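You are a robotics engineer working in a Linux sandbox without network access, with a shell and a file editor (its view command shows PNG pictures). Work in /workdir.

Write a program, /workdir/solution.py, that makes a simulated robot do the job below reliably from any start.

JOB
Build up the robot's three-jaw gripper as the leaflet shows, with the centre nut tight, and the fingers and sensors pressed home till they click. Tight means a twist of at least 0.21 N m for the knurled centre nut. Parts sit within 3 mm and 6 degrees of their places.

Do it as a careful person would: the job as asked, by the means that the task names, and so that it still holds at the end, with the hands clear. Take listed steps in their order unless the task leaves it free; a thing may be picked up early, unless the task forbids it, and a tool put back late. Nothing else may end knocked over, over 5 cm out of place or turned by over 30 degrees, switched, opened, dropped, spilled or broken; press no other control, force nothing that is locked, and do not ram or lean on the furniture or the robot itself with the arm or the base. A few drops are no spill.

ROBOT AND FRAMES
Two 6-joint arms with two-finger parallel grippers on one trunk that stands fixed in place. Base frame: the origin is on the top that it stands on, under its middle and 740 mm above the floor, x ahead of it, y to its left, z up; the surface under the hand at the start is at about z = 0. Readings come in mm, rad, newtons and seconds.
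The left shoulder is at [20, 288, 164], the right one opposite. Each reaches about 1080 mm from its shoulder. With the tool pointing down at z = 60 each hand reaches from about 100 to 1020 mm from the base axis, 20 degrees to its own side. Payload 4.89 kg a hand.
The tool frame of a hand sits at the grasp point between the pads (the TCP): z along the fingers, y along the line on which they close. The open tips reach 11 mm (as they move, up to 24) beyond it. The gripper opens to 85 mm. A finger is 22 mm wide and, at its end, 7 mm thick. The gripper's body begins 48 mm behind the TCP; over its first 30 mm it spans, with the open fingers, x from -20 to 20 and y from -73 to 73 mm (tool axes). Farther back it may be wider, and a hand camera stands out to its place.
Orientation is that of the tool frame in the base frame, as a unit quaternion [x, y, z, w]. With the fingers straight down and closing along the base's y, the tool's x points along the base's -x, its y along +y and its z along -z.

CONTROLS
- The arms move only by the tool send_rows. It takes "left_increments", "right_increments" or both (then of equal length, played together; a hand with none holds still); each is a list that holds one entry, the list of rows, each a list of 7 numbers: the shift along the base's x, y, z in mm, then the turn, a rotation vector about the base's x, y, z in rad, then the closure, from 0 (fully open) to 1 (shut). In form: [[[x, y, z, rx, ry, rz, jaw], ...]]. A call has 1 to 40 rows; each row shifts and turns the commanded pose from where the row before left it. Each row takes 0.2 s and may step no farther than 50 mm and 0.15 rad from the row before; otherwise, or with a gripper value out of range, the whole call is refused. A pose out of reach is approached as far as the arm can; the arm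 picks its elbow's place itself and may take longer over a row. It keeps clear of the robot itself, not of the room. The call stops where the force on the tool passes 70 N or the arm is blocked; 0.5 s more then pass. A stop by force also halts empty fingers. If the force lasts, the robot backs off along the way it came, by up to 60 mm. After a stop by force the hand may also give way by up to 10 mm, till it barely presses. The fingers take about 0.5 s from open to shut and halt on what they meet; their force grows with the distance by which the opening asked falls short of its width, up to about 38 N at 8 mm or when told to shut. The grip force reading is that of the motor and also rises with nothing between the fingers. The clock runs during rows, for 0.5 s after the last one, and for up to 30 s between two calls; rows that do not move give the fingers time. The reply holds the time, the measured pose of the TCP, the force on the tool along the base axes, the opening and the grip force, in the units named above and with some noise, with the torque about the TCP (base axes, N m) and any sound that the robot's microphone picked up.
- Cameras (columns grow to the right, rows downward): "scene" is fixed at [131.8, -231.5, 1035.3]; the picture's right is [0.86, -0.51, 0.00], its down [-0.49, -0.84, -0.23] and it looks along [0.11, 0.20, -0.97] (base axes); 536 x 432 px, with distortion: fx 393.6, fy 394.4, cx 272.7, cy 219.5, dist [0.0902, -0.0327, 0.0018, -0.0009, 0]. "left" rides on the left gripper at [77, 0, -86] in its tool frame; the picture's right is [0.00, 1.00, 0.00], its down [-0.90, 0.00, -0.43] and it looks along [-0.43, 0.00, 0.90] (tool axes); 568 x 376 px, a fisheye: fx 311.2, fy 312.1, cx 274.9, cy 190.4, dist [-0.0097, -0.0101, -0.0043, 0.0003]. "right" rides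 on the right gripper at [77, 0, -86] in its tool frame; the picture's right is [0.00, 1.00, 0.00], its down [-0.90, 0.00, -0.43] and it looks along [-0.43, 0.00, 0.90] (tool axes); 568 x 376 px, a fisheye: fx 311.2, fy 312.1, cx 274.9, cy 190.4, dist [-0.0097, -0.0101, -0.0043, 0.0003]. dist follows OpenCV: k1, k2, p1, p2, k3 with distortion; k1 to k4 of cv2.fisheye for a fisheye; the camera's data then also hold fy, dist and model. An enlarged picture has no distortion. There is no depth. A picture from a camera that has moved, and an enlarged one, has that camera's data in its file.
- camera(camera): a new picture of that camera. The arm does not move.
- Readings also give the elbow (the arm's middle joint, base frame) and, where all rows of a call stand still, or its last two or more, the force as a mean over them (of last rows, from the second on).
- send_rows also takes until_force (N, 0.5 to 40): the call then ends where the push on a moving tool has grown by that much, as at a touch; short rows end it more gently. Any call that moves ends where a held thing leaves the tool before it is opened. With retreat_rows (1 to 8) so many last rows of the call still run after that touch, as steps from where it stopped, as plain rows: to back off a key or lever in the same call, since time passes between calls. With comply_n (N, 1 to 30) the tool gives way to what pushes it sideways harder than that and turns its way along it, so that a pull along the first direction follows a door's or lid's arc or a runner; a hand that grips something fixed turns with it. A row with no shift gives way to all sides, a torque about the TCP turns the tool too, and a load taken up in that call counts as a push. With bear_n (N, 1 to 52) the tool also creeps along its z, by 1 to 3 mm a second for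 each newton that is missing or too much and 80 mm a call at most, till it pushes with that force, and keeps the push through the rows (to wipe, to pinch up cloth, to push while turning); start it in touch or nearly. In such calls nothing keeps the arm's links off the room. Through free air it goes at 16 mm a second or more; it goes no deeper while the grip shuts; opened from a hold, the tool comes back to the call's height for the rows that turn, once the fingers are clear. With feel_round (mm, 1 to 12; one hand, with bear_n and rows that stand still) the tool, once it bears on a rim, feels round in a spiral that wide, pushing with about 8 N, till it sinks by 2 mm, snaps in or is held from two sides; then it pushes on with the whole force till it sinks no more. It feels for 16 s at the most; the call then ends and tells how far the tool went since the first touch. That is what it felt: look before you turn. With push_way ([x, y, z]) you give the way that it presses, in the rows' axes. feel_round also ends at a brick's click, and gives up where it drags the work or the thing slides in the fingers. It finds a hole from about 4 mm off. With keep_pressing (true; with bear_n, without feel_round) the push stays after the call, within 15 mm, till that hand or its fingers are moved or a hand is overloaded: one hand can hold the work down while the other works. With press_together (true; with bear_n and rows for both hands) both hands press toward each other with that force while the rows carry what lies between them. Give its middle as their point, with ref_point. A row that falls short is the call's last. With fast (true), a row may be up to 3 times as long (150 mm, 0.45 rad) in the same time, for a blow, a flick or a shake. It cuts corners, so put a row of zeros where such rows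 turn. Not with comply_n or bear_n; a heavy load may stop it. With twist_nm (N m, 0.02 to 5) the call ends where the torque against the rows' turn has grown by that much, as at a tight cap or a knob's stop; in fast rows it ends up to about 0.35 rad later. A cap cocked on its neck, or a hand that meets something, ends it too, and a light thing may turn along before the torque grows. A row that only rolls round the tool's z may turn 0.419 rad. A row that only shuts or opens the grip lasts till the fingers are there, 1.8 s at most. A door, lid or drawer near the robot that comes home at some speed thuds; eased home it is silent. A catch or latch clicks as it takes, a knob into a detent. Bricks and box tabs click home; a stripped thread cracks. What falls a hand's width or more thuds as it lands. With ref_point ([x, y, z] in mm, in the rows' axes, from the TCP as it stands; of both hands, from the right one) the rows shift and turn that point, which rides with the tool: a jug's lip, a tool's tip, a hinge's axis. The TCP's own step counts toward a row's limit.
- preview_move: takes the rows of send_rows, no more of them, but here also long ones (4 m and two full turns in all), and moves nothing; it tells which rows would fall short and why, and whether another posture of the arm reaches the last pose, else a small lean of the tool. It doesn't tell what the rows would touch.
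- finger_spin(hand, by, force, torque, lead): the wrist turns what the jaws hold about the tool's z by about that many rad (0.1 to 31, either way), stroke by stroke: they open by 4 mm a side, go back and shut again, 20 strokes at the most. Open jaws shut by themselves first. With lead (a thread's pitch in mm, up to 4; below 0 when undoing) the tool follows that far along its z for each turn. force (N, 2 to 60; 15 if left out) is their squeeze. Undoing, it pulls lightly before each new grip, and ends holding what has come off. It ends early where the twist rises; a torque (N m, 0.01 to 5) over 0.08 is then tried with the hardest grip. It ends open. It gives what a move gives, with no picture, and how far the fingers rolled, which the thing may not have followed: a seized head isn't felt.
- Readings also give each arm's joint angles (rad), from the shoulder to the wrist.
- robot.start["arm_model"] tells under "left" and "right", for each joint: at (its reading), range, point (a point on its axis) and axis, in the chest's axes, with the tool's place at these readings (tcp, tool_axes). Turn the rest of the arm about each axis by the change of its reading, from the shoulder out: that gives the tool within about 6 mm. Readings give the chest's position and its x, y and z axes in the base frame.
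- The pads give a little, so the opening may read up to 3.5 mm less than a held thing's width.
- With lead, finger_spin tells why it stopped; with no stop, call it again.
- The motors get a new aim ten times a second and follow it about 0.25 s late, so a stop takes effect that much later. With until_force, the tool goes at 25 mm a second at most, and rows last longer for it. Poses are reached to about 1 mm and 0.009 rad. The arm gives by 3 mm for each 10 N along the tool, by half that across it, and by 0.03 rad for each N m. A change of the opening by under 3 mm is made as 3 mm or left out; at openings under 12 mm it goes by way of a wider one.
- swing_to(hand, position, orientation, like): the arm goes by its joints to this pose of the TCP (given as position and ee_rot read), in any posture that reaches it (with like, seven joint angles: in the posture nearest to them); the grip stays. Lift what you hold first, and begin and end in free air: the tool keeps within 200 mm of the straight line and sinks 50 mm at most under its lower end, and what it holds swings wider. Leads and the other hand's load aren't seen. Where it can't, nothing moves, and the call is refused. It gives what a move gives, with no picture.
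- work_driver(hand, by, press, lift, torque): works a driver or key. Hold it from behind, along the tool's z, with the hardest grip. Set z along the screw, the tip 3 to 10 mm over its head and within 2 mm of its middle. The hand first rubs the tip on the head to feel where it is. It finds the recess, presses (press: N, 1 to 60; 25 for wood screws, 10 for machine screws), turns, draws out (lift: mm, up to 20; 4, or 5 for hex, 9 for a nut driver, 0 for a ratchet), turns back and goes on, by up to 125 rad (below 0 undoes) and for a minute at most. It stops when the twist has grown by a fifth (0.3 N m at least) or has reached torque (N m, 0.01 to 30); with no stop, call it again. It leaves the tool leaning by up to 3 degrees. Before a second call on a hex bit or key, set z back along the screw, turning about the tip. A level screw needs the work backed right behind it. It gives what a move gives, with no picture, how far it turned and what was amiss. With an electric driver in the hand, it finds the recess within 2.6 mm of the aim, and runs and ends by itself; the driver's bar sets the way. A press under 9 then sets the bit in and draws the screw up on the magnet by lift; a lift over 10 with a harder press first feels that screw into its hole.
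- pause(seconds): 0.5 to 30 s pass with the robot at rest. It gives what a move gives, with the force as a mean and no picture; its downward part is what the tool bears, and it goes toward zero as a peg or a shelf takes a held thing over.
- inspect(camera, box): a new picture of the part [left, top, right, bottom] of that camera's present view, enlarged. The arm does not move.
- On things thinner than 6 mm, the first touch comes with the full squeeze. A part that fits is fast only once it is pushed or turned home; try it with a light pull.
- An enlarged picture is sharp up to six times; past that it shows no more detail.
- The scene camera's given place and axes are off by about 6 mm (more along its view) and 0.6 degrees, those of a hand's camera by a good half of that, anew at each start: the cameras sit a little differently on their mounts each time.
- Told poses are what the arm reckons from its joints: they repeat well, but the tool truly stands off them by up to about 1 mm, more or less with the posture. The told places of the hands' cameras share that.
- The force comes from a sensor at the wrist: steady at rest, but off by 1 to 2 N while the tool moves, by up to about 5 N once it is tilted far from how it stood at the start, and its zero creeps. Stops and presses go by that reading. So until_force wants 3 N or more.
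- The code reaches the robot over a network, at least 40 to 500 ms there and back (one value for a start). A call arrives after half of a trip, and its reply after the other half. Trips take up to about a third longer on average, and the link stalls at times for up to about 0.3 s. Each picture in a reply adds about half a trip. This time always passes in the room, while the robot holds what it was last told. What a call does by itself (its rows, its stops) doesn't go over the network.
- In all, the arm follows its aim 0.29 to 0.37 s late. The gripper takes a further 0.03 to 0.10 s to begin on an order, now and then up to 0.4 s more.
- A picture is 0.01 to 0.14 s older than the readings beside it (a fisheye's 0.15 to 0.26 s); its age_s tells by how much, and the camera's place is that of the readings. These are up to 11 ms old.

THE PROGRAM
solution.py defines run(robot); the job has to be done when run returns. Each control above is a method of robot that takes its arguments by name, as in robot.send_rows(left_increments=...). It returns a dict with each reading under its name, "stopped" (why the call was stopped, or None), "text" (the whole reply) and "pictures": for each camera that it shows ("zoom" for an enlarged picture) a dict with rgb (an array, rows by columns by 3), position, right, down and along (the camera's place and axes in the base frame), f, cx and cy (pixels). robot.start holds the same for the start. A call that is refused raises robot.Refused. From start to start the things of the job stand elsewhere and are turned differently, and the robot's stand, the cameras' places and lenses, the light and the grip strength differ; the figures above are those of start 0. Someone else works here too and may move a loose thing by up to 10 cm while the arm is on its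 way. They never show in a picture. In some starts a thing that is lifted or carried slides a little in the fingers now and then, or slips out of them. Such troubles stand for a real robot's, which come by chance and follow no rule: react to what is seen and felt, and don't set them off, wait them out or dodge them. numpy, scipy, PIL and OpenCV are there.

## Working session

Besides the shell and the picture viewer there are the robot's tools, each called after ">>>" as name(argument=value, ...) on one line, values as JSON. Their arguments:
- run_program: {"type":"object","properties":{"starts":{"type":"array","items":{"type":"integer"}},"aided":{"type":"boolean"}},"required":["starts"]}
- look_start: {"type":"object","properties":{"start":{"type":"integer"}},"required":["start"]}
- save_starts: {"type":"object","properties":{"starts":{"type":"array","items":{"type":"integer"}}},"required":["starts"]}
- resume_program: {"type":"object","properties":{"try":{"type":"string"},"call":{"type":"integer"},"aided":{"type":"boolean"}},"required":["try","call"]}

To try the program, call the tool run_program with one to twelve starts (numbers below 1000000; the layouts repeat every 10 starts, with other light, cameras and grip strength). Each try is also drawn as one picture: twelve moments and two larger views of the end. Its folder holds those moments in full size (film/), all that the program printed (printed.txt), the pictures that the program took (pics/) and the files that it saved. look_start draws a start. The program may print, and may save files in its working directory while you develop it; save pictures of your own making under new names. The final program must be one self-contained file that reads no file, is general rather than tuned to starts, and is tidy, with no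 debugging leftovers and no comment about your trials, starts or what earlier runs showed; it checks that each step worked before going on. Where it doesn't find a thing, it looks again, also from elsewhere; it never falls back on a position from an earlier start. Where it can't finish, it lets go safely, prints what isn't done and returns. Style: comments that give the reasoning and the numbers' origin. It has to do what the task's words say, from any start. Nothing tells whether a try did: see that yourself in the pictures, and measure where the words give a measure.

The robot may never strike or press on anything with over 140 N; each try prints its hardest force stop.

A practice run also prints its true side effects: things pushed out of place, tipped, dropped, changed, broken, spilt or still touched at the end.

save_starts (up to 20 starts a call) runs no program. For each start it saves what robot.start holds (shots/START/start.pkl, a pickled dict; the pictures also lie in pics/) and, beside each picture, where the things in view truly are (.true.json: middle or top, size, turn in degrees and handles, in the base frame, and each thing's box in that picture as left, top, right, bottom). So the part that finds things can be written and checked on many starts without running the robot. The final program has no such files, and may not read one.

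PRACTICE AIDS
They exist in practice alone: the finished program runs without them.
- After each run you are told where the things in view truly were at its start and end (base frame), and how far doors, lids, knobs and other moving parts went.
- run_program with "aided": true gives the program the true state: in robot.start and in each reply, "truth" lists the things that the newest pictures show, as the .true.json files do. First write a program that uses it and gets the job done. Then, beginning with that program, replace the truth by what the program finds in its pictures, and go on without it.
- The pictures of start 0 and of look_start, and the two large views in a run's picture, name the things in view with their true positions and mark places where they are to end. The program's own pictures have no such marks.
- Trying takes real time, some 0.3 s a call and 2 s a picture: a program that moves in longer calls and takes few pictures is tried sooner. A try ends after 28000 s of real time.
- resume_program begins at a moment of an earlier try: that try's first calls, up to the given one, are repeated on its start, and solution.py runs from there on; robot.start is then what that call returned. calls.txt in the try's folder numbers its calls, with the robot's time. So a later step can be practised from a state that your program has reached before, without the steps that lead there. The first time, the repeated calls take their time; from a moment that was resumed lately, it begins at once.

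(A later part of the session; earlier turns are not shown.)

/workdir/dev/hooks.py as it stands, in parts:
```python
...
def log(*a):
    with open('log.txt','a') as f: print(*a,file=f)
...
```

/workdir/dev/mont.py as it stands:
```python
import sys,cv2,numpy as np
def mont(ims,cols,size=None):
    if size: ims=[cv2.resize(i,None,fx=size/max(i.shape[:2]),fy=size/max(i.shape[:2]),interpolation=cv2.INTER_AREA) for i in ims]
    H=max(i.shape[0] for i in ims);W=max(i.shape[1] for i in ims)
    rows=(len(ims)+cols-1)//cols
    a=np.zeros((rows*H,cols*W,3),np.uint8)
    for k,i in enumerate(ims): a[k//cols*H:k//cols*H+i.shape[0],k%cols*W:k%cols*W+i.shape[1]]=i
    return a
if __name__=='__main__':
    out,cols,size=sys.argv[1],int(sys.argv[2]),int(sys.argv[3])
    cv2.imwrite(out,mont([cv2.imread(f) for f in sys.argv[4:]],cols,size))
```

>>> run_program(starts=[10,11,12], aided=true)

```text
start 10: the program ran to its end; ended at 706 s after 287 calls; force stops 0; side effects: none; picture: runs/011_start10/film.png
truly, at the start (base frame, mm): bronze wedge ring middle [165.0, 2.0, 11.0], turned -78.0 degrees; base jaw middle [200.0, 121.0, 16.0], turned -54.0 degrees; base jaw middle [323.0, 150.0, 16.0], turned -58.0 degrees; base jaw middle [331.0, 210.0, 16.0], turned -78.0 degrees; slotted cover middle [243.0, -184.0, 9.0], turned -107.0 degrees; knurled centre nut middle [148.0, 178.0, 9.0], turned -85.0 degrees; gripper finger middle [139.0, -154.0, 22.0], turned -117.0 degrees; gripper finger middle [180.0, -280.0, 22.0], turned -78.0 degrees; gripper finger middle [292.0, -330.0, 22.0], turned -73.0 degrees; jaw sensor middle [93.0, 305.0, 33.0], turned -94.0 degrees; jaw sensor middle [90.0, 261.0, 33.0], turned -94.0 degrees; lid middle [615.0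, -550.0, 160.0], turned -90.0 degrees; leaflet middle [654.0, -20.0, 133.0], turned -89.0 degrees; travel mug middle [615.0, -550.0, 77.0], turned -90.0 degrees; tape measure middle [615.0, 380.0, 33.0], turned -65.0 degrees
truly, at the end (base frame, mm): bronze wedge ring middle [260.0, -50.0, 67.0], turned -93.0 degrees; base jaw middle [291.0, -50.0, 72.0], turned 0.0 degrees; base jaw middle [244.0, -22.0, 72.0], turned 120.0 degrees; base jaw middle [244.0, -77.0, 72.0], turned 59.0 degrees; slotted cover middle [260.0, -50.0, 77.0], turned -90.0 degrees; knurled centre nut middle [260.0, -50.0, 95.0], turned -136.0 degrees; gripper finger middle [291.0, -50.0, 99.0], turned -147.0 degrees; gripper finger middle [244.0, -22.0, 99.0], turned 44.0 degrees; gripper finger middle [244.0, -77.0, 99.0], turned 32.0 degrees; jaw sensor middle [289.0, -100.0, 63.0], turned -93.0 degrees; jaw sensor middle [289.0, 0.0, 63.0], turned 26.0 degrees
11 fitted

start 11: the program ran to its end; ended at 752 s after 299 calls; force stops 0; side effects: none; picture: runs/011_start11/film.png
truly, at the start (base frame, mm): bronze wedge ring middle [151.0, -26.0, 11.0], turned -82.0 degrees; base jaw middle [274.0, 91.0, 16.0], turned -121.0 degrees; base jaw middle [183.0, 36.0, 16.0], turned -128.0 degrees; base jaw middle [231.0, 147.0, 16.0], turned -87.0 degrees; slotted cover middle [294.0, -247.0, 9.0], turned -98.0 degrees; knurled centre nut middle [123.0, 113.0, 9.0], turned -93.0 degrees; gripper finger middle [198.0, -166.0, 22.0], turned -77.0 degrees; gripper finger middle [299.0, -352.0, 22.0], turned -68.0 degrees; gripper finger middle [209.0, -371.0, 22.0], turned -122.0 degrees; jaw sensor middle [129.0, 255.0, 33.0], turned -65.0 degrees; jaw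 sensor middle [148.0, 215.0, 33.0], turned -65.0 degrees; lid middle [615.0, -550.0, 160.0], turned -90.0 degrees; leaflet middle [648.0, -25.0, 133.0], turned -93.0 degrees; travel mug middle [615.0, -550.0, 77.0], turned -90.0 degrees
truly, at the end (base frame, mm): bronze wedge ring middle [260.0, -50.0, 67.0], turned -96.0 degrees; base jaw middle [400.0, -151.0, 16.0], turned -121.0 degrees; base jaw middle [246.0, -75.0, 72.0], turned -120.0 degrees; base jaw middle [291.0, -50.0, 72.0], turned 0.0 degrees; slotted cover middle [294.0, -247.0, 9.0], turned -98.0 degrees; knurled centre nut middle [123.0, 113.0, 9.0], turned -93.0 degrees; gripper finger middle [198.0, -166.0, 22.0], turned -77.0 degrees; gripper finger middle [299.0, -352.0, 22.0], turned -68.0 degrees; gripper finger middle [209.0, -371.0, 22.0], turned -122.0 degrees; jaw sensor middle [129.0, 255.0, 33.0], turned -65.0 degrees; jaw sensor middle [148.0, 215.0, 33.0], turned -65.0 degrees
Setback: the base jaw was not caught properly
Setback: the base jaw does not go in
Setback: the base jaw does not go in
Setback: the left arm fell short
Setback: the left arm fell short
Setback: the base jaw does not go in
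3 fitted

start 12: the program ran to its end; ended at 787 s after 302 calls; force stops 0; side effects: none; picture: runs/011_start12/film.png
truly, at the start (base frame, mm): bronze wedge ring middle [236.0, 91.0, 11.0], turned -95.0 degrees; base jaw middle [252.0, 176.0, 16.0], turned -113.0 degrees; base jaw middle [205.0, 193.0, 16.0], turned -62.0 degrees; base jaw middle [159.0, 150.0, 16.0], turned -74.0 degrees; slotted cover middle [194.0, -136.0, 9.0], turned -74.0 degrees; knurled centre nut middle [103.0, 120.0, 9.0], turned -109.0 degrees; gripper finger middle [299.0, -257.0, 22.0], turned -105.0 degrees; gripper finger middle [318.0, -213.0, 22.0], turned -84.0 degrees; gripper finger middle [218.0, -362.0, 22.0], turned -78.0 degrees; jaw sensor middle [189.0, 329.0, 33.0], turned -94.0 degrees; jaw sensor middle [186.0, 285.0, 33.0], turned -94.0 degrees; leaflet middle [583.0, 65.0, 133.0], turned -70.0 degrees; lid middle [615.0, -500.0, 160.0], turned -90.0 degrees; travel mug middle [615.0, -500.0, 77.0], turned -90.0 degrees; tape measure middle [615.0, 430.0, 33.0], turned -65.0 degrees
truly, at the end (base frame, mm): bronze wedge ring middle [260.0, 0.0, 67.0], turned -111.0 degrees; base jaw middle [244.0, 27.0, 72.0], turned 120.0 degrees; base jaw middle [244.0, -27.0, 72.0], turned -120.0 degrees; base jaw middle [290.0, 0.0, 72.0], turned 0.0 degrees; slotted cover middle [260.0, 0.0, 77.0], turned 30.0 degrees; knurled centre nut middle [260.0, 0.0, 95.0], turned -158.0 degrees; gripper finger middle [244.0, 27.0, 99.0], turned -105.0 degrees; gripper finger middle [290.0, 0.0, 99.0], turned 65.0 degrees; gripper finger middle [244.0, -27.0, 99.0], turned 102.0 degrees; jaw sensor middle [289.0, -50.0, 63.0], turned -94.0 degrees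; jaw sensor middle [289.0, 50.0, 63.0], turned 53.0 degrees
11 fitted
```

```bash
cd /workdir; cat > dev/lg.sh <<'E'
#!/bin/bash
# compact view of a log
sed -e 's/\[ */[/g; s/  */ /g; s/ \]/]/g; s/-0\. /0 /g; s/-0\.\]/0]/g; s/\. / /g; s/\.\]/]/g; s/\.0\([],)]\)/\1/g' "$1/log.txt" | tr -d "'"
E
chmod +x dev/lg.sh; dev/lg.sh runs/011_start10 | grep -v "^ id\|^ cal\|^ sight\|^ truth\|^ body\|lined" | cut -c1-200
```

```text
left mount [-1.9 -0.9 1] r[-0.1 -0.3 0] body [259.6 -48.8 67.9] r[0 0 0] 0.8901049 [-0.04 -0.09 -0.09 -0.1 0.06 -0.14 0.12 0.02 0.15 0.02 0.01 0.02]
right mount [-1.6 3.5 -2.4] r[0 -0.2 -0.1] body [260.3 -48.9 68] r[0 0 -0.2] 0.9159714 [0 -0.01 -0.03 0.03 0 0.01 -0.07 -0.04 -0.01 0.03 0.05 0.05]
=== step 0 call 23 t=61 real=96
wedge ring right table [165.1 2.4 -0.7] r[0 0 0] 0.93 hold [0 0 36.6] r[0 0 180]
 gripped 19.7 29.8 [-0.4 0.1 0.2] [0 0.3 -0.7] r[0.3 0.2 0]
 in hand [-0.7 0.5 -0.2] r[0.1 0 0] 0.78 | slid [-0.7 0.5 -0.2] r[0.1 0 0] 0.78 19.7
 touch [-0.1 0 6.2] r[-0.3 0 0.1] [-1.1 0.3 -1] call 41
 #42 t=98 send_rows: the right tool went since the first touch: [-0.9, -0.6, -0.1] | stopped in row 2 (right hand): it sank and bears again, or is held from two sides; the commanded pose is now the me
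 pressed [259.7 -50.7 92.2] r[-177.7 23.7 -0.9] [0.4 1.4 0.9]
 end [-0.5 -0.3 -1.2] r[0.5 -0.2 0.1] [0.4 1.4 0.9] 
 seated [-0.7 -0.5 -1] r[0 0 0] 0.78
=== step 1 call 45 t=102 real=179
base jaw right table [200.2 122.1 -0.1] r[0 0 126.2] 0.68 hold [0 0 37.2] r[0 0 0]
 gripped 10.0 29.6 [-0.1 0.2 0.6] [0.3 -0.1 0.5] r[0 0 0.1]
 in hand [-0.8 -0.9 -0.3] r[-0.2 -0.9 -0.4] 0.68 | slid [-0.1 -1 -1.9] r[-0.3 0 -0.7] 0.69 10.0
 touch [-0.1 0 0] r[0 0.1 0] [0 0.2 0.9] call 61
 end [-0.1 0 0] r[0 0.1 0] [0 0.2 0.9] 
 seated [-1.7 -0.4 2.5] r[-0.3 -0.1 -0.5] 0.72
=== step 2 call 64 t=134 real=235
base jaw right table [323 151 0.4] r[0 0 121.3] 0.74 hold [0 0 37.2] r[0 0 0]
 gripped 10.0 29.7 [-0.3 0.3 0.1] [-0.4 -0.5 -0.7] r[0.2 0.4 0]
 in hand [-1.1 0.4 -0.3] r[0.2 -1.3 -0.4] 0.52 | slid [-0.2 0.4 -2.3] r[0 0.1 -0.9] 0.7 10.0
 touch [0.3 0 8.3] r[0 -0.1 -0.3] [0.7 -1.2 -1.1] call 81
 #82 t=176 send_rows: the right tool went since the first touch: [-0.3, -0.1, -0.1] | stopped in row 2 (right hand): it sank and bears again, or is held from two sides; the commanded pose is now the m
 pressed [244.5 -23.2 94] r[89.8 155.5 2] [-0.7 -1 0.5]
 end [0.2 0.8 -2.5] r[1.1 0.2 -0.7] [-0.7 -1 0.5] 
 seated [-1.7 0.5 3.4] r[0.2 -1.7 -0.1] 0.72
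=== step 3 call 85 t=179 real=321
base jaw right table [331.1 211 0] r[0 0 101.3] 0.67 hold [0 0 37.2] r[0 0 180]
 gripped 10.0 29.4 [0 0.2 0.2] [0.6 0.3 0] r[-0.1 -0.1 -0.1]
 in hand [-0.7 -0.6 -0.1] r[0.3 1.1 0.4] 0.44 | slid [-3.4 -0.9 -6] r[0 -1 -0.2] 0.68 10.0
 touch [0.3 -0.2 9.1] r[0.1 0 0] [0 0.9 0.4] call 101
 #102 t=215 send_rows: the right tool went since the first touch: [0.8, 1.1, -12.4] | stopped in row 2 (right hand): it sank and bears again, or is held from two sides; the commanded pose is now the m
 pressed [243.3 -78.7 96.4] r[-89.6 154.8 1.3] [-0.2 0 1.4]
 end [-1.5 -0.2 -3.1] r[0 0.3 0] [-0.2 0 1.4] 
 seated [1.6 -0.4 3] r[-0.7 1.6 -0.1] 0.6
=== step 4 call 105 t=218 real=396
slotted cover left table [243 -183.1 -0.3] r[0.1 0 102.7] 0.87 hold [3 0 32.1] r[0 0 180]
 gripped 33.5 29.3 [-0.1 -0.3 1.7] [0 -0.5 0.1] r[-0.2 0.1 0]
 in hand [0 0.7 -0.8] r[0.1 -0.1 0.1] 0.83 | slid [-0.1 0.7 -0.9] r[0.1 0 0.1] 0.83 33.5
 touch [-0.3 0 -0.5] r[0 -0.1 0.1] [0 0 0.8] call 123
 end [-0.3 0 -0.5] r[0 -0.1 0.1] [0 0 0.8] 
 seated [0 -0.1 -0.1] r[0 -0.2 0.1] 0.88
=== step 5 call 126 t=260 real=477
centre nut right table [148.4 179.4 -0.5] r[0 0 0] 0.86 hold [0 0 29.2] r[0 0 120]
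 gripped 28.1 29.6 [0.2 0.4 0.8] [-0.2 -0.4 0] r[-0.1 0.1 0]
 in hand [0.5 0.6 0.1] r[0.3 -0.7 0] 0.97 | slid [0.4 0.7 -0.1] r[0.4 -0.5 0] 0.98 28.1
 touch [0 -0.2 6.4] r[0.1 -0.1 -0.2] [-0.1 -0.1 0.2] call 149
 #150 t=367 finger_spin: fingers rolled: 19.199 | strokes: 7
 spin [0 -1.5 2.2] r[1.4 0.5 159.5] [-0.3 0 0.1] [-0.01 -0.05 0.04] 41.6
 #152 t=430 finger_spin: fingers rolled: 15.708 | strokes: 6
 spin [-0.2 -1 -0.6] r[1.3 0.4 159.6] [-0.6 -0.3 0] [0.03 -0.12 0.02] 41.6
 #154 t=455 finger_spin: fingers rolled: 2.356 | strokes: 3 | stopped: the twist at the wrist rose to the torque asked for
 spin [0.9 -1.8 -2.3] r[-0.9 -0.4 -151.4] [-0.3 0.6 -0.1] [-0.09 -0.06 0.02] 41.6
 seated [0.5 -0.3 -0.7] r[-0.4 0.2 0] 0.82
=== step 6 call 158 t=459 real=849
gripper finger left table [139 -153.4 -0.2] r[0 0.1 0] 0.81 hold [0 0 30.2] r[0 0 -150]
 gripped 14.9 29.4 [0.1 0.1 0.5] [0 0.1 0.6] r[-0.3 0 -0.1]
 in hand [-0.3 0.4 -0.3] r[0.4 0.3 0] 0.68 | slid [-0.6 0.2 -0.9] r[0.7 -0.1 0.1] 0.72 14.9
 jaw [-1 -0.3 0] r[0 0 -0.3] 0.64
 touch [-0.1 -0.3 1.2] r[0.2 -0.1 -0.4] [-0.1 -0.1 0.7] call 177
 #178 t=503 send_rows: heard: snap
 pressed [292.1 -49.4 98.1] r[179.7 -0.9 0.5] [-0.9 5.8 28.5]
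 eased [292.1 -49.1 98.3] r[179 -0.7 0.2] [1.5 -0.5 8.8]
 eased [291.7 -48.7 98.3] r[178.9 -0.7 0.2] [1.4 -1.3 3.4]
 end [0.3 0.1 -8.2] r[-0.2 -0.2 -0.4] [1.4 -1.3 3.4] heard: snap
 seated [0.5 0.2 0.8] r[-0.1 0.3 0] 0.85
=== step 7 call 183 t=509 real=946
gripper finger left table [179.1 -279.3 -0.5] r[0.1 0.1 0] 0.79 hold [0 0 30.2] r[0 0 180]
 gripped 14.9 29.8 [-0.2 -0.1 0.5] [-0.1 -0.6 0.6] r[-0.2 0.2 0.2]
 in hand [1.6 1.1 -0.1] r[0.2 -0.3 0] 0.75 | slid [-4.8 1.1 -14.4] r[0.4 23.8 -1.1] 0.42 14.9
 jaw [-0.6 0.2 0] r[0 0 0.1] 0.49
 touch [-0.2 0.1 0.9] r[0.1 -0.3 0.3] [-0.2 0 0.7] call 202
 #203 t=545 send_rows: heard: snap
 pressed [246 -24.1 98.1] r[89.7 156.1 0] [-4.6 1.3 30.2]
 eased [246 -23.9 98.2] r[89.5 155.9 -0.4] [-0.9 -3.9 7.6]
 eased [245.6 -23.7 98.2] r[89.6 156 -0.2] [1.6 -1.2 2.9]
 end [-1 0.4 -8.2] r[0.4 0.1 0.3] [1.6 -1.2 2.9] heard: snap
 seated [1.3 -0.2 1.2] r[0.1 0.3 0] 0.87
=== step 8 call 208 t=551 real=1034
gripper finger left table [292.3 -329.3 0] r[0 0 0] 0.92 hold [0 0 30.2] r[0 0 -60]
 gripped 14.9 30.5 [-0.2 0 -0.1] [-0.1 -0.3 0.3] r[0 0.1 -0.1]
 in hand [1 -0.4 -0.4] r[0 0.4 0] 0.59 | slid [-1.6 0.8 -1.1] r[-20.9 -11.4 -2.2] 0.43 14.9
 jaw [1 0 0] r[0 0 0.1] 0.82
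 touch [0 0.2 1.3] r[0.1 -0.2 0.2] [-0.3 -0.8 1] call 226
 #227 t=585 send_rows: heard: snap
 pressed [244.5 -77.5 98.1] r[69.1 -166.1 -0.2] [-3.6 3.2 28.8]
 eased [244.3 -77.4 98.2] r[-69.3 166.1 -0.2] [0.8 -0.1 11.7]
 eased [244 -77.1 98.3] r[-69.3 166.1 -0.2] [1.2 -0.9 4.4]
 end [0.3 -0.4 -8.8] r[-0.2 0.4 0.3] [1.2 -0.9 4.4] heard: snap
 seated [-0.6 0.9 0.8] r[-0.1 -0.3 0] 0.9
=== step 9 call 232 t=591 real=1109
jaw sensor right table [90.6 262.3 5.9] r[0 0 0] 0.77 hold [1.8 -3 49.2] r[0 0 120]
 gripped 13.5 30.2 [-0.6 -0.3 -0.2] [-0.5 0.3 0.2] r[0.3 0.1 0]
 in hand [1.4 -1.8 -0.1] r[1.7 0.6 0] 0.55 | slid [1.3 -1.6 -2.2] r[0.3 -0.1 0] 0.62 13.5
 touch [-0.2 0.2 3.6] r[0.2 0 -0.1] [-0.3 0.1 0.9] call 254
 #255 t=645 send_rows: heard: snap
 pressed [290.5 2.6 81.7] r[-155.7 -89.4 -0.5] [-4.4 0.8 26.5]
 eased [290.4 2.6 81.7] r[-155.8 -89.5 -0.7] [-0.1 2 7.9]
 eased [290.4 2.5 81.7] r[-155.8 -89.5 -0.7] [1.1 3.1 2.6]
 end [0.7 -1 -5.7] r[-0.2 -0.1 -0.1] [1.1 3.1 2.6] heard: snap
 seated [0.6 -0.4 -0.4] r[-0.4 -0.2 0] 0.81
=== step 10 call 260 t=651 real=1178
jaw sensor right table [93.3 306.5 5.9] r[0 0 0] 0.9 hold [5 -8.7 50.4] r[16.7 -9.7 119.1]
 gripped 13.5 29.7 [0.1 0.7 0.5] [-0.4 0.2 -0.6] r[-0.3 0.2 0.4]
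 in hand [0.5 0.3 0] r[0 0.1 -0.1] 0.64 | slid [0.5 0.3 0] r[0 0.1 -0.2] 0.64 13.5
 touch [0 0.1 1] r[0 0.1 0.5] [0 0.4 1.2] call 280
 #281 t=693 send_rows: heard: snap
 pressed [293.7 -107.8 85.6] r[-148.3 84.9 21.6] [-7 -3.6 29.5]
 eased [293.5 -107.8 85.6] r[-148.1 85 21] [-2.2 -0.8 7]
 eased [293.4 -107.7 85.6] r[-148.2 85 20.7] [3 1.1 0.1]
 end [0 0.4 -1.7] r[0.3 -0.2 0.4] [3 1.1 0.1] heard: snap
 seated [0.2 -0.3 -0.1] r[-0.3 -0.1 0] 0.84
```

```bash
cd /workdir && dev/lg.sh runs/011_start11 | grep -v "^ id\|^ cal\|^ sight\|^ body\|lined\|pressed\|went since" | cut -c1-190 | sed -n '3,75p'
```

```text
=== step 0 call 23 t=66 real=105
wedge ring right table [150.4 -24.9 -0.7] r[0.1 0.1 0] 0.92 hold [0 0 36.6] r[0 0 180]
 gripped 19.5 32.6 [-0.8 -0.3 1] [-1.1 -0.3 -0.7] r[0.4 -0.2 0.3]
 in hand [-0.4 1.1 -0.2] r[0.2 0.1 0] 0.86 | slid [-0.4 1.1 -0.3] r[0.2 0.1 0] 0.87 19.5
 touch [-0.1 0 -0.5] r[0.2 -0.3 -0.3] [-0.1 -0.2 1.3] call 42
 end [-0.1 0 -0.5] r[0.2 -0.3 -0.3] [-0.1 -0.2 1.3] 
 seated [-0.2 -0.3 -1] r[0.2 0.1 0] 0.79
 truth [([260, -50, 67], [56, 79], -96, 0)]
=== step 1 call 45 t=109 real=187
base jaw right table [182.8 36.7 0] r[0 0 52.1] 0.8 hold [0 0 37.2] r[0 0 0]
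 gripped 9.9 32.7 [-0.2 -0.5 0.7] [0.2 0 0.4] r[0.1 -0.3 0.2]
 in hand [0.7 0.8 -0.2] r[0 -1.4 0] 0.59 | slid [3.9 1.5 -7.3] r[0.2 3.3 0.7] 0.58 9.9
 touch [1 0 0] r[0.1 -0.1 -0.1] [-0.4 0.2 1] call 65
 end [1 0 0] r[0.1 -0.1 -0.1] [-0.4 0.2 1] 
 seated [0.8 -0.5 -0.3] r[-1.1 -0.5 -0.4] 0.74
 truth [([274, 91, 16], [0, 31], -121, 0), ([245, -77, 72], [56, 87], -120, 0), ([231, 147, 16], [0, 31], -87, 0)]
=== step 2 call 68 t=150 real=261
base jaw right table [274 92 0.3] r[0 0 59.1] 0.78 hold [0 0 37.2] r[0 0 0]
 gripped 0.0 25.6 [-0.3 0.3 0.9] [-0.6 -0.4 0.3] r[-0.1 0.2 0]
SETBACK the base jaw was not caught properly
 truth [([366, 71, 16], [0, 31], -133, 0), ([245, -77, 72], [56, 87], -120, 0), ([231, 147, 16], [0, 31], -87, 0)]
base jaw right table [231.2 148.1 0.2] r[0 -0.1 92.6] 0.79 hold [0 0 37.2] r[0 0 0]
 gripped 9.9 32.3 [-0.5 -0.1 1.1] [-0.1 0.3 0.2] r[0.1 -0.1 0]
 in hand [-0.1 -0.2 -0.3] r[0 -1.5 -0.2] 0.6 | slid [0.4 -0.2 -1.3] r[-0.1 -0.7 -0.3] 0.62 9.9
 touch [0 0.1 0] r[0.1 -0.1 0.3] [-0.1 0 1.3] call 97
 end [0 0.1 0] r[0.1 -0.1 0.3] [-0.1 0 1.3] 
 seated [-1.2 0.5 0.8] r[-0.2 0 0.4] 0.69
 truth [([366, 71, 16], [0, 31], -133, 0), ([245, -77, 72], [56, 87], -120, 0), ([291, -50, 72], [56, 87], 0, 0)]
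=== step 3 call 100 t=207 real=364
base jaw left table [365.8 70.4 -0.2] r[0 0 46.8] 0.74 hold [0 0 37.2] r[0 0 0]
 gripped 9.9 32.5 [-0.6 0.2 0.8] [0 -0.5 0.4] r[0 0 0]
 in hand [0.5 0.7 -0.1] r[0.3 0.4 0.2] 0.42 | slid [2.8 0.5 -5] r[0 2.2 0.8] 0.68 9.9
 touch [-0.6 -0.3 26.3] r[-0.1 0.1 -0.2] [-0.3 0 1.1] call 128
 eased [243.1 -80 123.6] r[-88.4 154.7 1.4] [-1 -0.1 3]
 end [1.4 0.5 26.2] r[-0.2 0.2 0.2] [-1 -0.1 3] 
 in hand [-0.2 -0.3 0] r[0 0.2 -0.2] 0.61 | slid [0.5 -0.2 -1.3] r[0 0.9 -0.7] 0.63 9.9
 touch [0.2 -0.5 26.4] r[0 -0.2 0.1] [-0.4 0.2 1.8] call 134
 eased [243 -80.1 123.6] r[-88.3 154.2 2] [-0.1 -0.7 2.8]
 end [1.5 0.3 26.3] r[-0.1 -0.1 0.2] [-0.1 -0.7 2.8] 
 in hand [0.2 -0.3 0.1] r[0 -1.3 -0.2] 0.63 | slid [-0.1 -0.3 0.8] r[0.1 -1.9 -0.2] 0.66 9.9
 touch [0.1 -0.8 26.4] r[0.2 0.3 0] [-0.6 -0.1 1.4] call 140
 eased [243.3 -79.1 123.7] r[-88.8 155.9 0.5] [-1.4 -0.6 3.5]
 end [1.9 0 26.4] r[0 0.5 -0.2] [-1.4 -0.6 3.5] 
SETBACK the base jaw does not go in
 truth [([244, -78, 102], [87, 118], -120, 1), ([245, -76, 72], [56, 87], -120, 0), ([291, -50, 72], [56, 87], 0, 0)]
 in hand [0.3 0.3 0] r[0 0.3 -0.5] 0.58 | slid [-0.9 0.3 2.5] r[0.1 -1.3 0] 0.61 9.9
base jaw left table [398.9 -152.6 -0.3] r[0 0 60.2] 0.79 hold [0 0 37.2] r[0 0 0]
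 gripped 9.9 33.1 [-0.5 -0.1 0.8] [-0.2 -0.3 0.1] r[0 0.4 -0.1]
 in hand [0.3 0.2 0] r[-0.3 -1.4 0.4] 0.46 | slid [3.4 0.4 -7] r[0.1 3 0.3] 0.67 9.9
 touch [-0.8 -0.4 24.2] r[0 0 -0.1] [-0.4 0 1.3] call 166
 eased [241.6 -81.5 123.8] r[-88.4 154 2.1] [0 -1.3 3.2]
 end [0.5 0.9 24.3] r[0 0 -0.1] [0 -1.3 3.2] 
 in hand [0.2 0.3 0.1] r[0.1 0.3 -0.1] 0.62 | slid [-1.1 0.2 3.6] r[0.1 -2.5 0] 0.63 9.9
 touch [0.2 0.1 24.5] r[0.1 0.1 -0.2] [-0.4 0.4 1.4] call 172
 eased [241.9 -80.1 123.8] r[-88.6 153.8 2] [-0.9 -0.8 2.9]
 end [2.1 1.3 24.4] r[-0.1 0.2 0] [-0.9 -0.8 2.9] 
 in hand [0 -0.1 0] r[0 -0.1 0.1] 0.62 | slid [-1.3 -0.2 3.5] r[0 -3 0.1] 0.62 9.9
 touch [-0.1 0 24.2] r[0 0.1 0.2] [-0.1 0.3 1.1] call 178
 eased [241.3 -81.1 123.8] r[-88.6 153.5 1.4] [-0.3 -0.9 4.4]
 end [1.2 0.6 24.3] r[-0.5 0.1 0.2] [-0.3 -0.9 4.4] 
SETBACK the base jaw does not go in
 truth [([242, -79, 102], [86, 119], -120, 3), ([245, -75, 72], [56, 87], -120, 0), ([291, -50, 72], [56, 87], 0, 0)]
 in hand [0.5 0 0] r[0.2 -1 0] 0.57 | slid [-1.8 0.1 4.5] r[0.2 -3.4 0.5] 0.65 9.9
base jaw left table [400 -151.8 -0.4] r[0 0 59.7] 0.74 hold [0 0 37.2] r[0 0 0]
 gripped 9.9 32.5 [-0.7 0.3 0.2] [0.3 -0.4 -0.5] r[-0.1 -0.4 0]
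 in hand [0.1 0.2 -0.1] r[0.1 0.5 0.3] 0.4 | slid [3 0.1 -6.3] r[0 3.3 0.3] 0.65 9.9
 touch [-0.4 0.2 24.7] r[-0.1 0.3 -0.2] [-0.5 -0.1 0.8] call 204
 eased [240.8 -81.5 123.9] r[-88.6 153.3 2.8] [-0.4 0.2 3.2]
 end [0.7 1.1 24.5] r[0.1 0.3 0.1] [-0.4 0.2 3.2] 
 in hand [0.9 0 0] r[0.1 -1.2 0.2] 0.59 | slid [-1 0.1 3.7] r[0.2 -3.2 1.3] 0.66 9.9
SETBACK the left arm fell short
 truth [([244, -79, 102], [87, 118], -121, 0), ([246, -75, 71], [56, 87], -120, 0), ([291, -50, 72], [56, 87], 0, 0)]
 in hand [-0.4 0.2 0.1] r[0.1 0.1 -0.2] 0.64 | slid [-0.6 0.2 0.4] r[0.2 0 -0.2] 0.62 9.9
```

```bash
cd /workdir && ls runs/011_start10/o* | tr '\n' ' ' | sed 's/runs.011_start10.//g'; python3 dev/mont.py v/m.jpg 3 568 $(ls runs/011_start10/o*hand.jpg | sed -n 2,4p) $(ls runs/011_start10/o*seated.jpg | sed -n 2,4p)
```

```text
o0023_sight.jpg o0026_sight.jpg o0029_table.jpg o0037_hand.jpg o0037_seat.jpg o0045_seated.jpg o0048_sight.jpg o0051_table.jpg o0058_hand.jpg o0058_seat.jpg o0064_seated.jpg o0067_sight.jpg o0070_table.jpg o0078_hand.jpg o0078_seat.jpg o0085_seated.jpg o0088_sight.jpg o0091_table.jpg o0098_hand.jpg o0098_seat.jpg o0105_seated.jpg o0110_sight.jpg o0113_table.jpg o0120_hand.jpg o0120_seat.jpg o0126_seated.jpg o0131_sight.jpg o0134_table.jpg o0143_hand.jpg o0143_seat.jpg o0158_seated.jpg o0163_sight.jpg o0166_table.jpg o0174_hand.jpg o0174_seat.jpg o0183_seated.jpg o0186_sight.jpg o0189_table.jpg o0198_hand.jpg o0198_seat.jpg o0208_seated.jpg o0211_sight.jpg o0214_table.jpg o0221_hand.jpg o0221_seat.jpg o0232_seated.jpg o0237_sight.jpg o0240_table.jpg o0250_hand.jpg o0250_seat.jpg o0260_seated.jpg o0264_sight.jpg o0267_table.jpg o0277_hand.jpg o0277_seat.jpg o0286_seated.jpg 
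```

View /workdir/v/m.jpg

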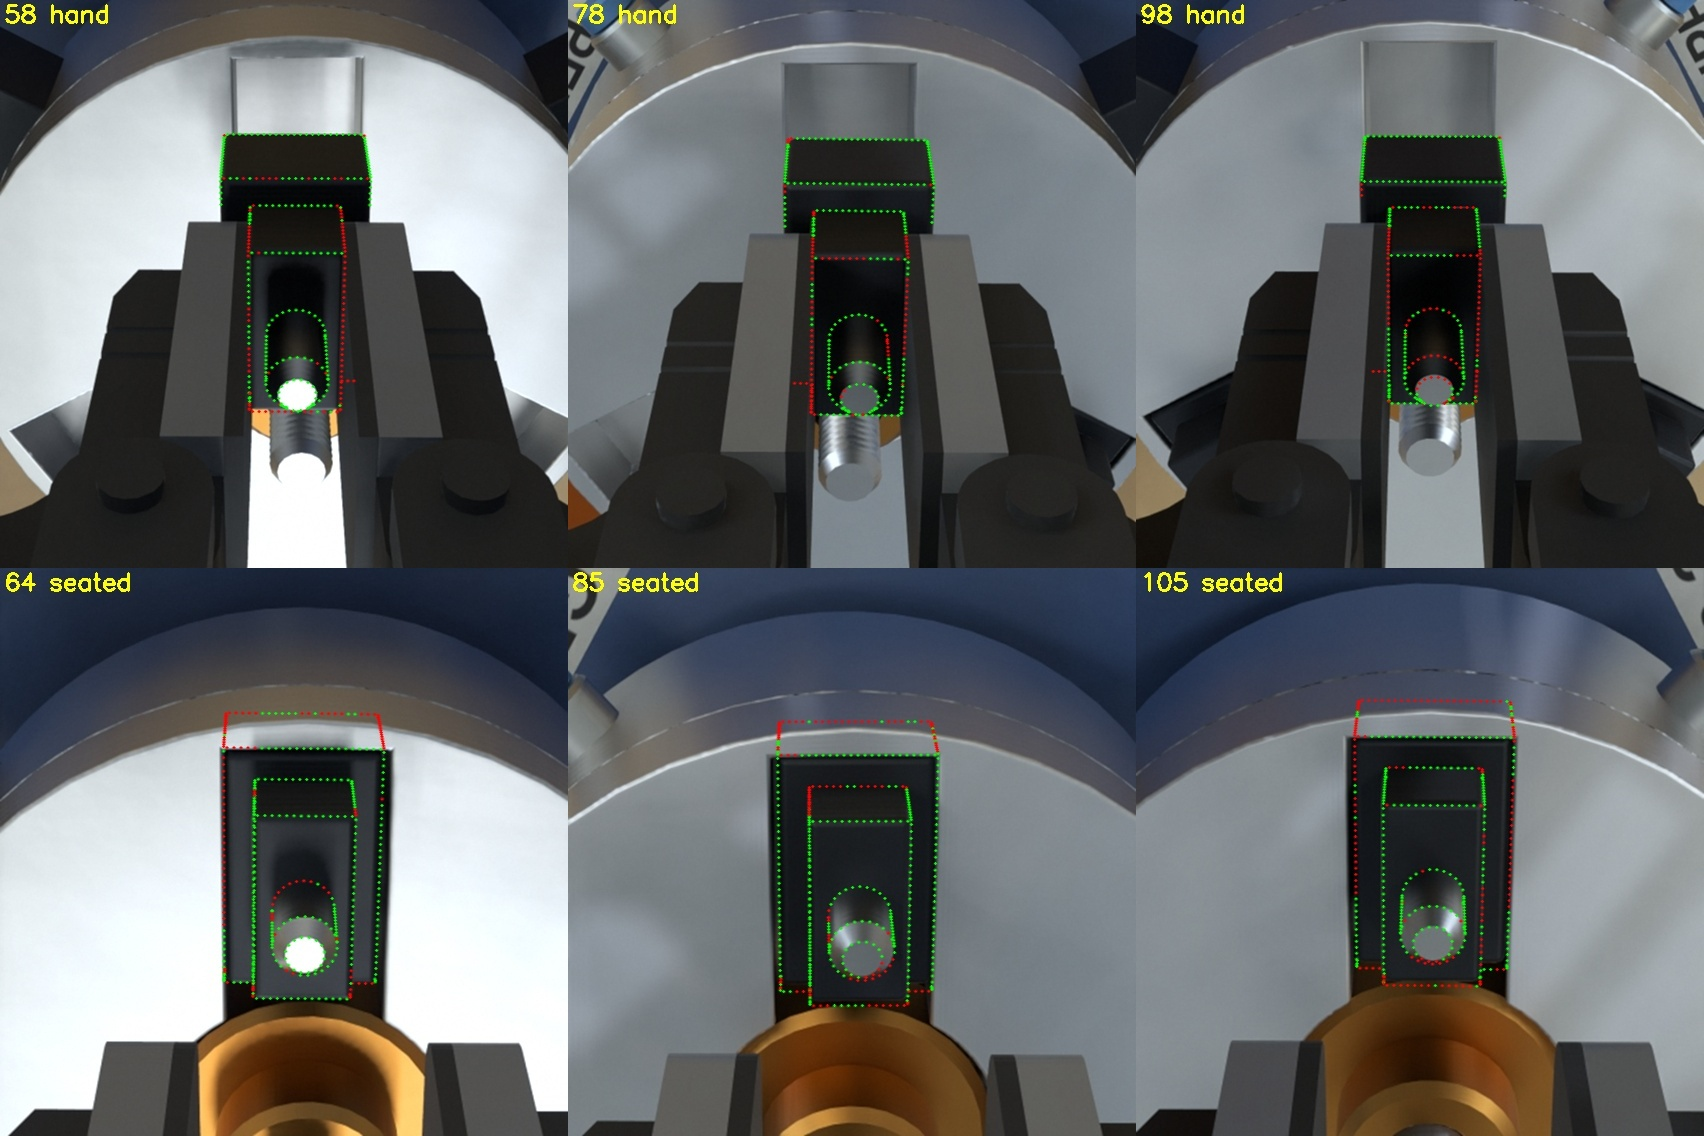

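```bash
cd /workdir && dev/lg.sh runs/011_start11 | head -12 | cut -c1-130 | grep -v sight; dev/lg.sh runs/011_start12 | grep "SETB\|touch\|  *end\|spin\|in hand\|step\|left the\|preview" | cut -c1-150; sed -n 28,34p runs/011_start10/calls.txt | cut -c1-150; ls runs/011_start10/pics | sed -n 7,40p | tr '\n' ' '
```

```text
 cal [261.4 -49.2 68.1] r[-0.2 -0.1 -0.7] 0.83
 cal [258.3 -48.5 67.4] r[-0.4 -0.3 -0.7] 0.8
 cal [257.8 -51.7 69] r[-0.2 0.1 -0.7] 0.91
 cal [260.2 -53.1 68.4] r[-0.1 0.2 -0.7] 0.87
left mount [0.6 1.5 1.4] r[0 0.2 -0.7] body [259.6 -50.7 67.8] r[0 0 0] 0.85110235 [-0.12 -0.03 -0.06 -0.03 0.11 -0.11 0.14 0.04 0
 cal [265.1 -49.4 72.3] r[-0.4 -0.4 -120.4] 0.64
 cal [259.1 -44.8 72.8] r[0.4 -0.3 -120.3] 0.69
 cal [255.3 -46.6 72.2] r[0.4 0.1 -120.3] 0.59
 cal [258.1 -53.8 72.5] r[-0.1 0.6 -120.4] 0.64
right mount [-5.4 -1.3 3.5] r[0.5 0.2 0] body [260.1 -49.3 68.1] r[0 0 -120.3] 0.6474873 [0.09 0.19 -0.09 0.03 -0.15 0.1 -0.13 -0.
=== step 0 call 23 t=65 real=101
 in hand [1.3 -0.2 -0.5] r[0.2 -0.3 0] 0.7 | slid [1.3 0.1 -1.1] r[-0.2 -0.3 0.3] 0.77 20.0
 touch [-0.1 0.7 -1.1] r[0.1 -0.2 0] [-0.3 0.1 1] call 42
 end [-0.1 0.7 -1.1] r[0.1 -0.2 0] [-0.3 0.1 1] 
=== step 1 call 45 t=107 real=177
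 in hand [0.2 0.2 -0.2] r[-0.1 -1.3 -0.3] 0.56 | slid [1.1 0.1 -2.2] r[-0.2 -0.1 -0.3] 0.71 9.9
 touch [0.4 -0.4 8.7] r[-0.1 0.1 0.1] [0.1 0.3 -0.1] call 61
 #62 t=145 send_rows: the right tool went since the first touch: [-1.9, -0.7, 0] | stopped in row 2 (right hand): it sank and bears again, or is held 
 end [2 -0.4 -2.3] r[-1.5 0.3 -0.1] [0.2 0.3 1.4] 
=== step 2 call 65 t=149 real=253
 in hand [0.6 1.3 -0.2] r[-0.2 -1.1 -0.3] 0.48 | slid [1.4 1.3 -1.9] r[-0.1 0 -0.7] 0.67 9.9
 touch [0.4 0.1 -1.7] r[0.2 0.2 -0.1] [0 0 1.3] call 85
 end [0.4 0.1 -1.7] r[0.2 0.2 -0.1] [0 0 1.3] 
=== step 3 call 88 t=193 real=334
 in hand [1.4 -1.1 -0.1] r[0 -1.6 -0.4] 0.48 | slid [3.8 -1.1 -5.5] r[0.1 1.8 0] 0.68 9.9
 touch [-0.1 0 7.2] r[-0.1 0 -0.3] [0.2 0.1 1.2] call 109
 #110 t=243 send_rows: the right tool went since the first touch: [1.6, 2.8, -12.6] | stopped in row 2 (right hand): it sank and bears again, or is he
 end [3 -0.3 -5.4] r[-0.6 0.3 -0.3] [-0.2 -0.2 1.9] 
=== step 4 call 113 t=247 real=440
 in hand [-0.3 -0.5 -0.3] r[0.2 -0.1 0.5] 0.87 | slid [-0.3 -0.5 -0.3] r[0.2 0 0.5] 0.88 34.0
 touch [-0.4 0.1 0.4] r[-0.1 0 0.3] [0.2 0.9 1.1] call 131
 end [-0.4 0.1 0.4] r[-0.1 0 0.3] [0.2 0.9 1.1] 
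=== step 5 call 134 t=296 real=532
 in hand [0.2 0.4 0.1] r[-0.1 -0.1 0] 0.98 | slid [0.1 0.3 0.1] r[-0.1 0 0] 0.98 28.0
 touch [-0.1 -0.1 7.2] r[0.2 -0.1 -0.2] [-0.2 0.8 1] call 154
 #155 t=405 finger_spin: fingers rolled: 20.595 | strokes: 7
 spin [-0.8 0.1 1.6] r[0.8 0.1 79.7] [0.1 0.4 0.9] [-0.06 0.02 0.01] 41.6
 #157 t=467 finger_spin: fingers rolled: 15.708 | strokes: 6
 spin [-0.8 0.7 -2.2] r[0.7 -0.7 79.6] [-0.1 0.6 1] [-0.1 -0.01 0.01] 41.6
 #159 t=493 finger_spin: fingers rolled: 1.937 | strokes: 3 | stopped: the twist at the wrist rose to the torque asked for
 spin [-0.6 0.5 -2.9] r[-0.1 -1 163.6] [-0.2 0.5 0.7] [-0.07 -0.02 -0.01] 41.6
=== step 6 call 163 t=497 real=901
 in hand [-0.9 -0.5 -0.3] r[0.1 0.2 0] 0.57 | slid [-0.7 -0.4 -0.8] r[-0.1 0.5 0] 0.57 14.8
 touch [-0.3 -0.2 1.1] r[0.1 0 0.1] [-0.2 0.4 2] call 179
 end [-0.7 -0.1 -8.7] r[-0.1 0.2 0.1] [0.2 1 5.5] heard: snap
=== step 7 call 185 t=542 real=994
 in hand [0.7 0.1 -0.2] r[0.6 -0.6 0] 0.67 | slid [2.1 -1.8 -6.8] r[-21.6 -11.9 -1.7] 0.48 14.8
 touch [-0.1 0 0.8] r[-0.1 -0.2 -0.3] [0.1 0.6 2.3] call 205
 end [0.7 -1.1 -9.3] r[-0.3 -0.3 -0.3] [1.6 -2.1 4] heard: snap
=== step 8 call 211 t=597 real=1091
 in hand [-0.9 -1 -0.4] r[0 -0.3 0] 0.66 | slid [-1 -1.2 -0.8] r[0.3 -0.4 0] 0.66 14.8
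 touch [-0.2 0 0.8] r[0.2 0.3 -0.1] [-0.1 0.6 2.1] call 231
 end [0 0.1 -9] r[0.2 0.3 -0.1] [1 -0.6 4.5] heard: snap
=== step 9 call 237 t=647 real=1171
 in hand [-0.5 0.2 0] r[0.9 0.2 0] 0.54 | slid [-0.4 3.4 -7.8] r[-4.6 0.1 -0.2] 0.55 14.0
 touch [0.2 0 0.8] r[-0.1 0 0.3] [0 0.7 1.8] call 259
 end [-0.1 -0.9 -5] r[-0.4 0.1 0.3] [3.9 3.4 1.1] heard: snap
=== step 10 call 265 t=710 real=1254
 preview: the arm would meet the robots body
 preview: the arm would meet the robots body
 preview: the arm would meet the robots body
 preview: the arm would meet the robots body
 preview: the arm would meet the robots body
 preview: the arm would meet the robots body
 preview: the arm would meet the robots body
 preview: the arm would meet the robots body
 preview: the arm would meet the robots body
 in hand [0.6 0 -0.2] r[-0.2 0.7 -0.4] 0.57 | slid [-1.2 3.4 -4.7] r[-4 -1.5 -1.6] 0.61 13.6
 touch [0.3 -0.1 16.4] r[0.2 0.1 -0.3] [-0.9 0.6 0.5] call 297
 #298 t=775 send_rows: the left tool went since the first touch: [-0.1, 0.2, -17.3] | heard: snap | stopped in row 2 (left hand): it sank and bears ag
 end [-0.5 1 -0.7] r[1.2 1 -0.3] [-0.5 0.3 1.5] heard: snap
28 69.7 s send_rows
29 69.8 s inspect
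30 71.5 s send_rows
31 72.6 s send_rows
32 74.7 s send_rows
33 76.2 s send_rows
34 78.1 s send_rows
004_zoom.json 004_zoom.png 005_zoom.json 005_zoom.png 009_zoom.json 009_zoom.png 012_zoom.json 012_zoom.png 014_zoom.json 014_zoom.png 017_zoom.json 017_zoom.png 023_zoom.json 023_zoom.png 026_zoom.json 026_zoom.png 028_zoom.json 028_zoom.png 031_zoom.json 031_zoom.png 034_zoom.json 034_zoom.png 038_zoom.json 038_zoom.png 048_zoom.json 048_zoom.png 059_zoom.json 059_zoom.png 063_zoom.json 063_zoom.png 066_zoom.json 066_zoom.png 075_zoom.json 075_zoom.png 
```

```bash
cd /workdir && python3 dev/mont.py v/m.jpg 3 500 runs/011_start10/o0221_hand.jpg runs/011_start10/o0198_seat.jpg runs/011_start10/o0250_hand.jpg $(ls runs/011_start12/o*hand.jpg | sed -n 10,11p) runs/011_start10/o0158_seated.jpg
```

```text
(no output)
```

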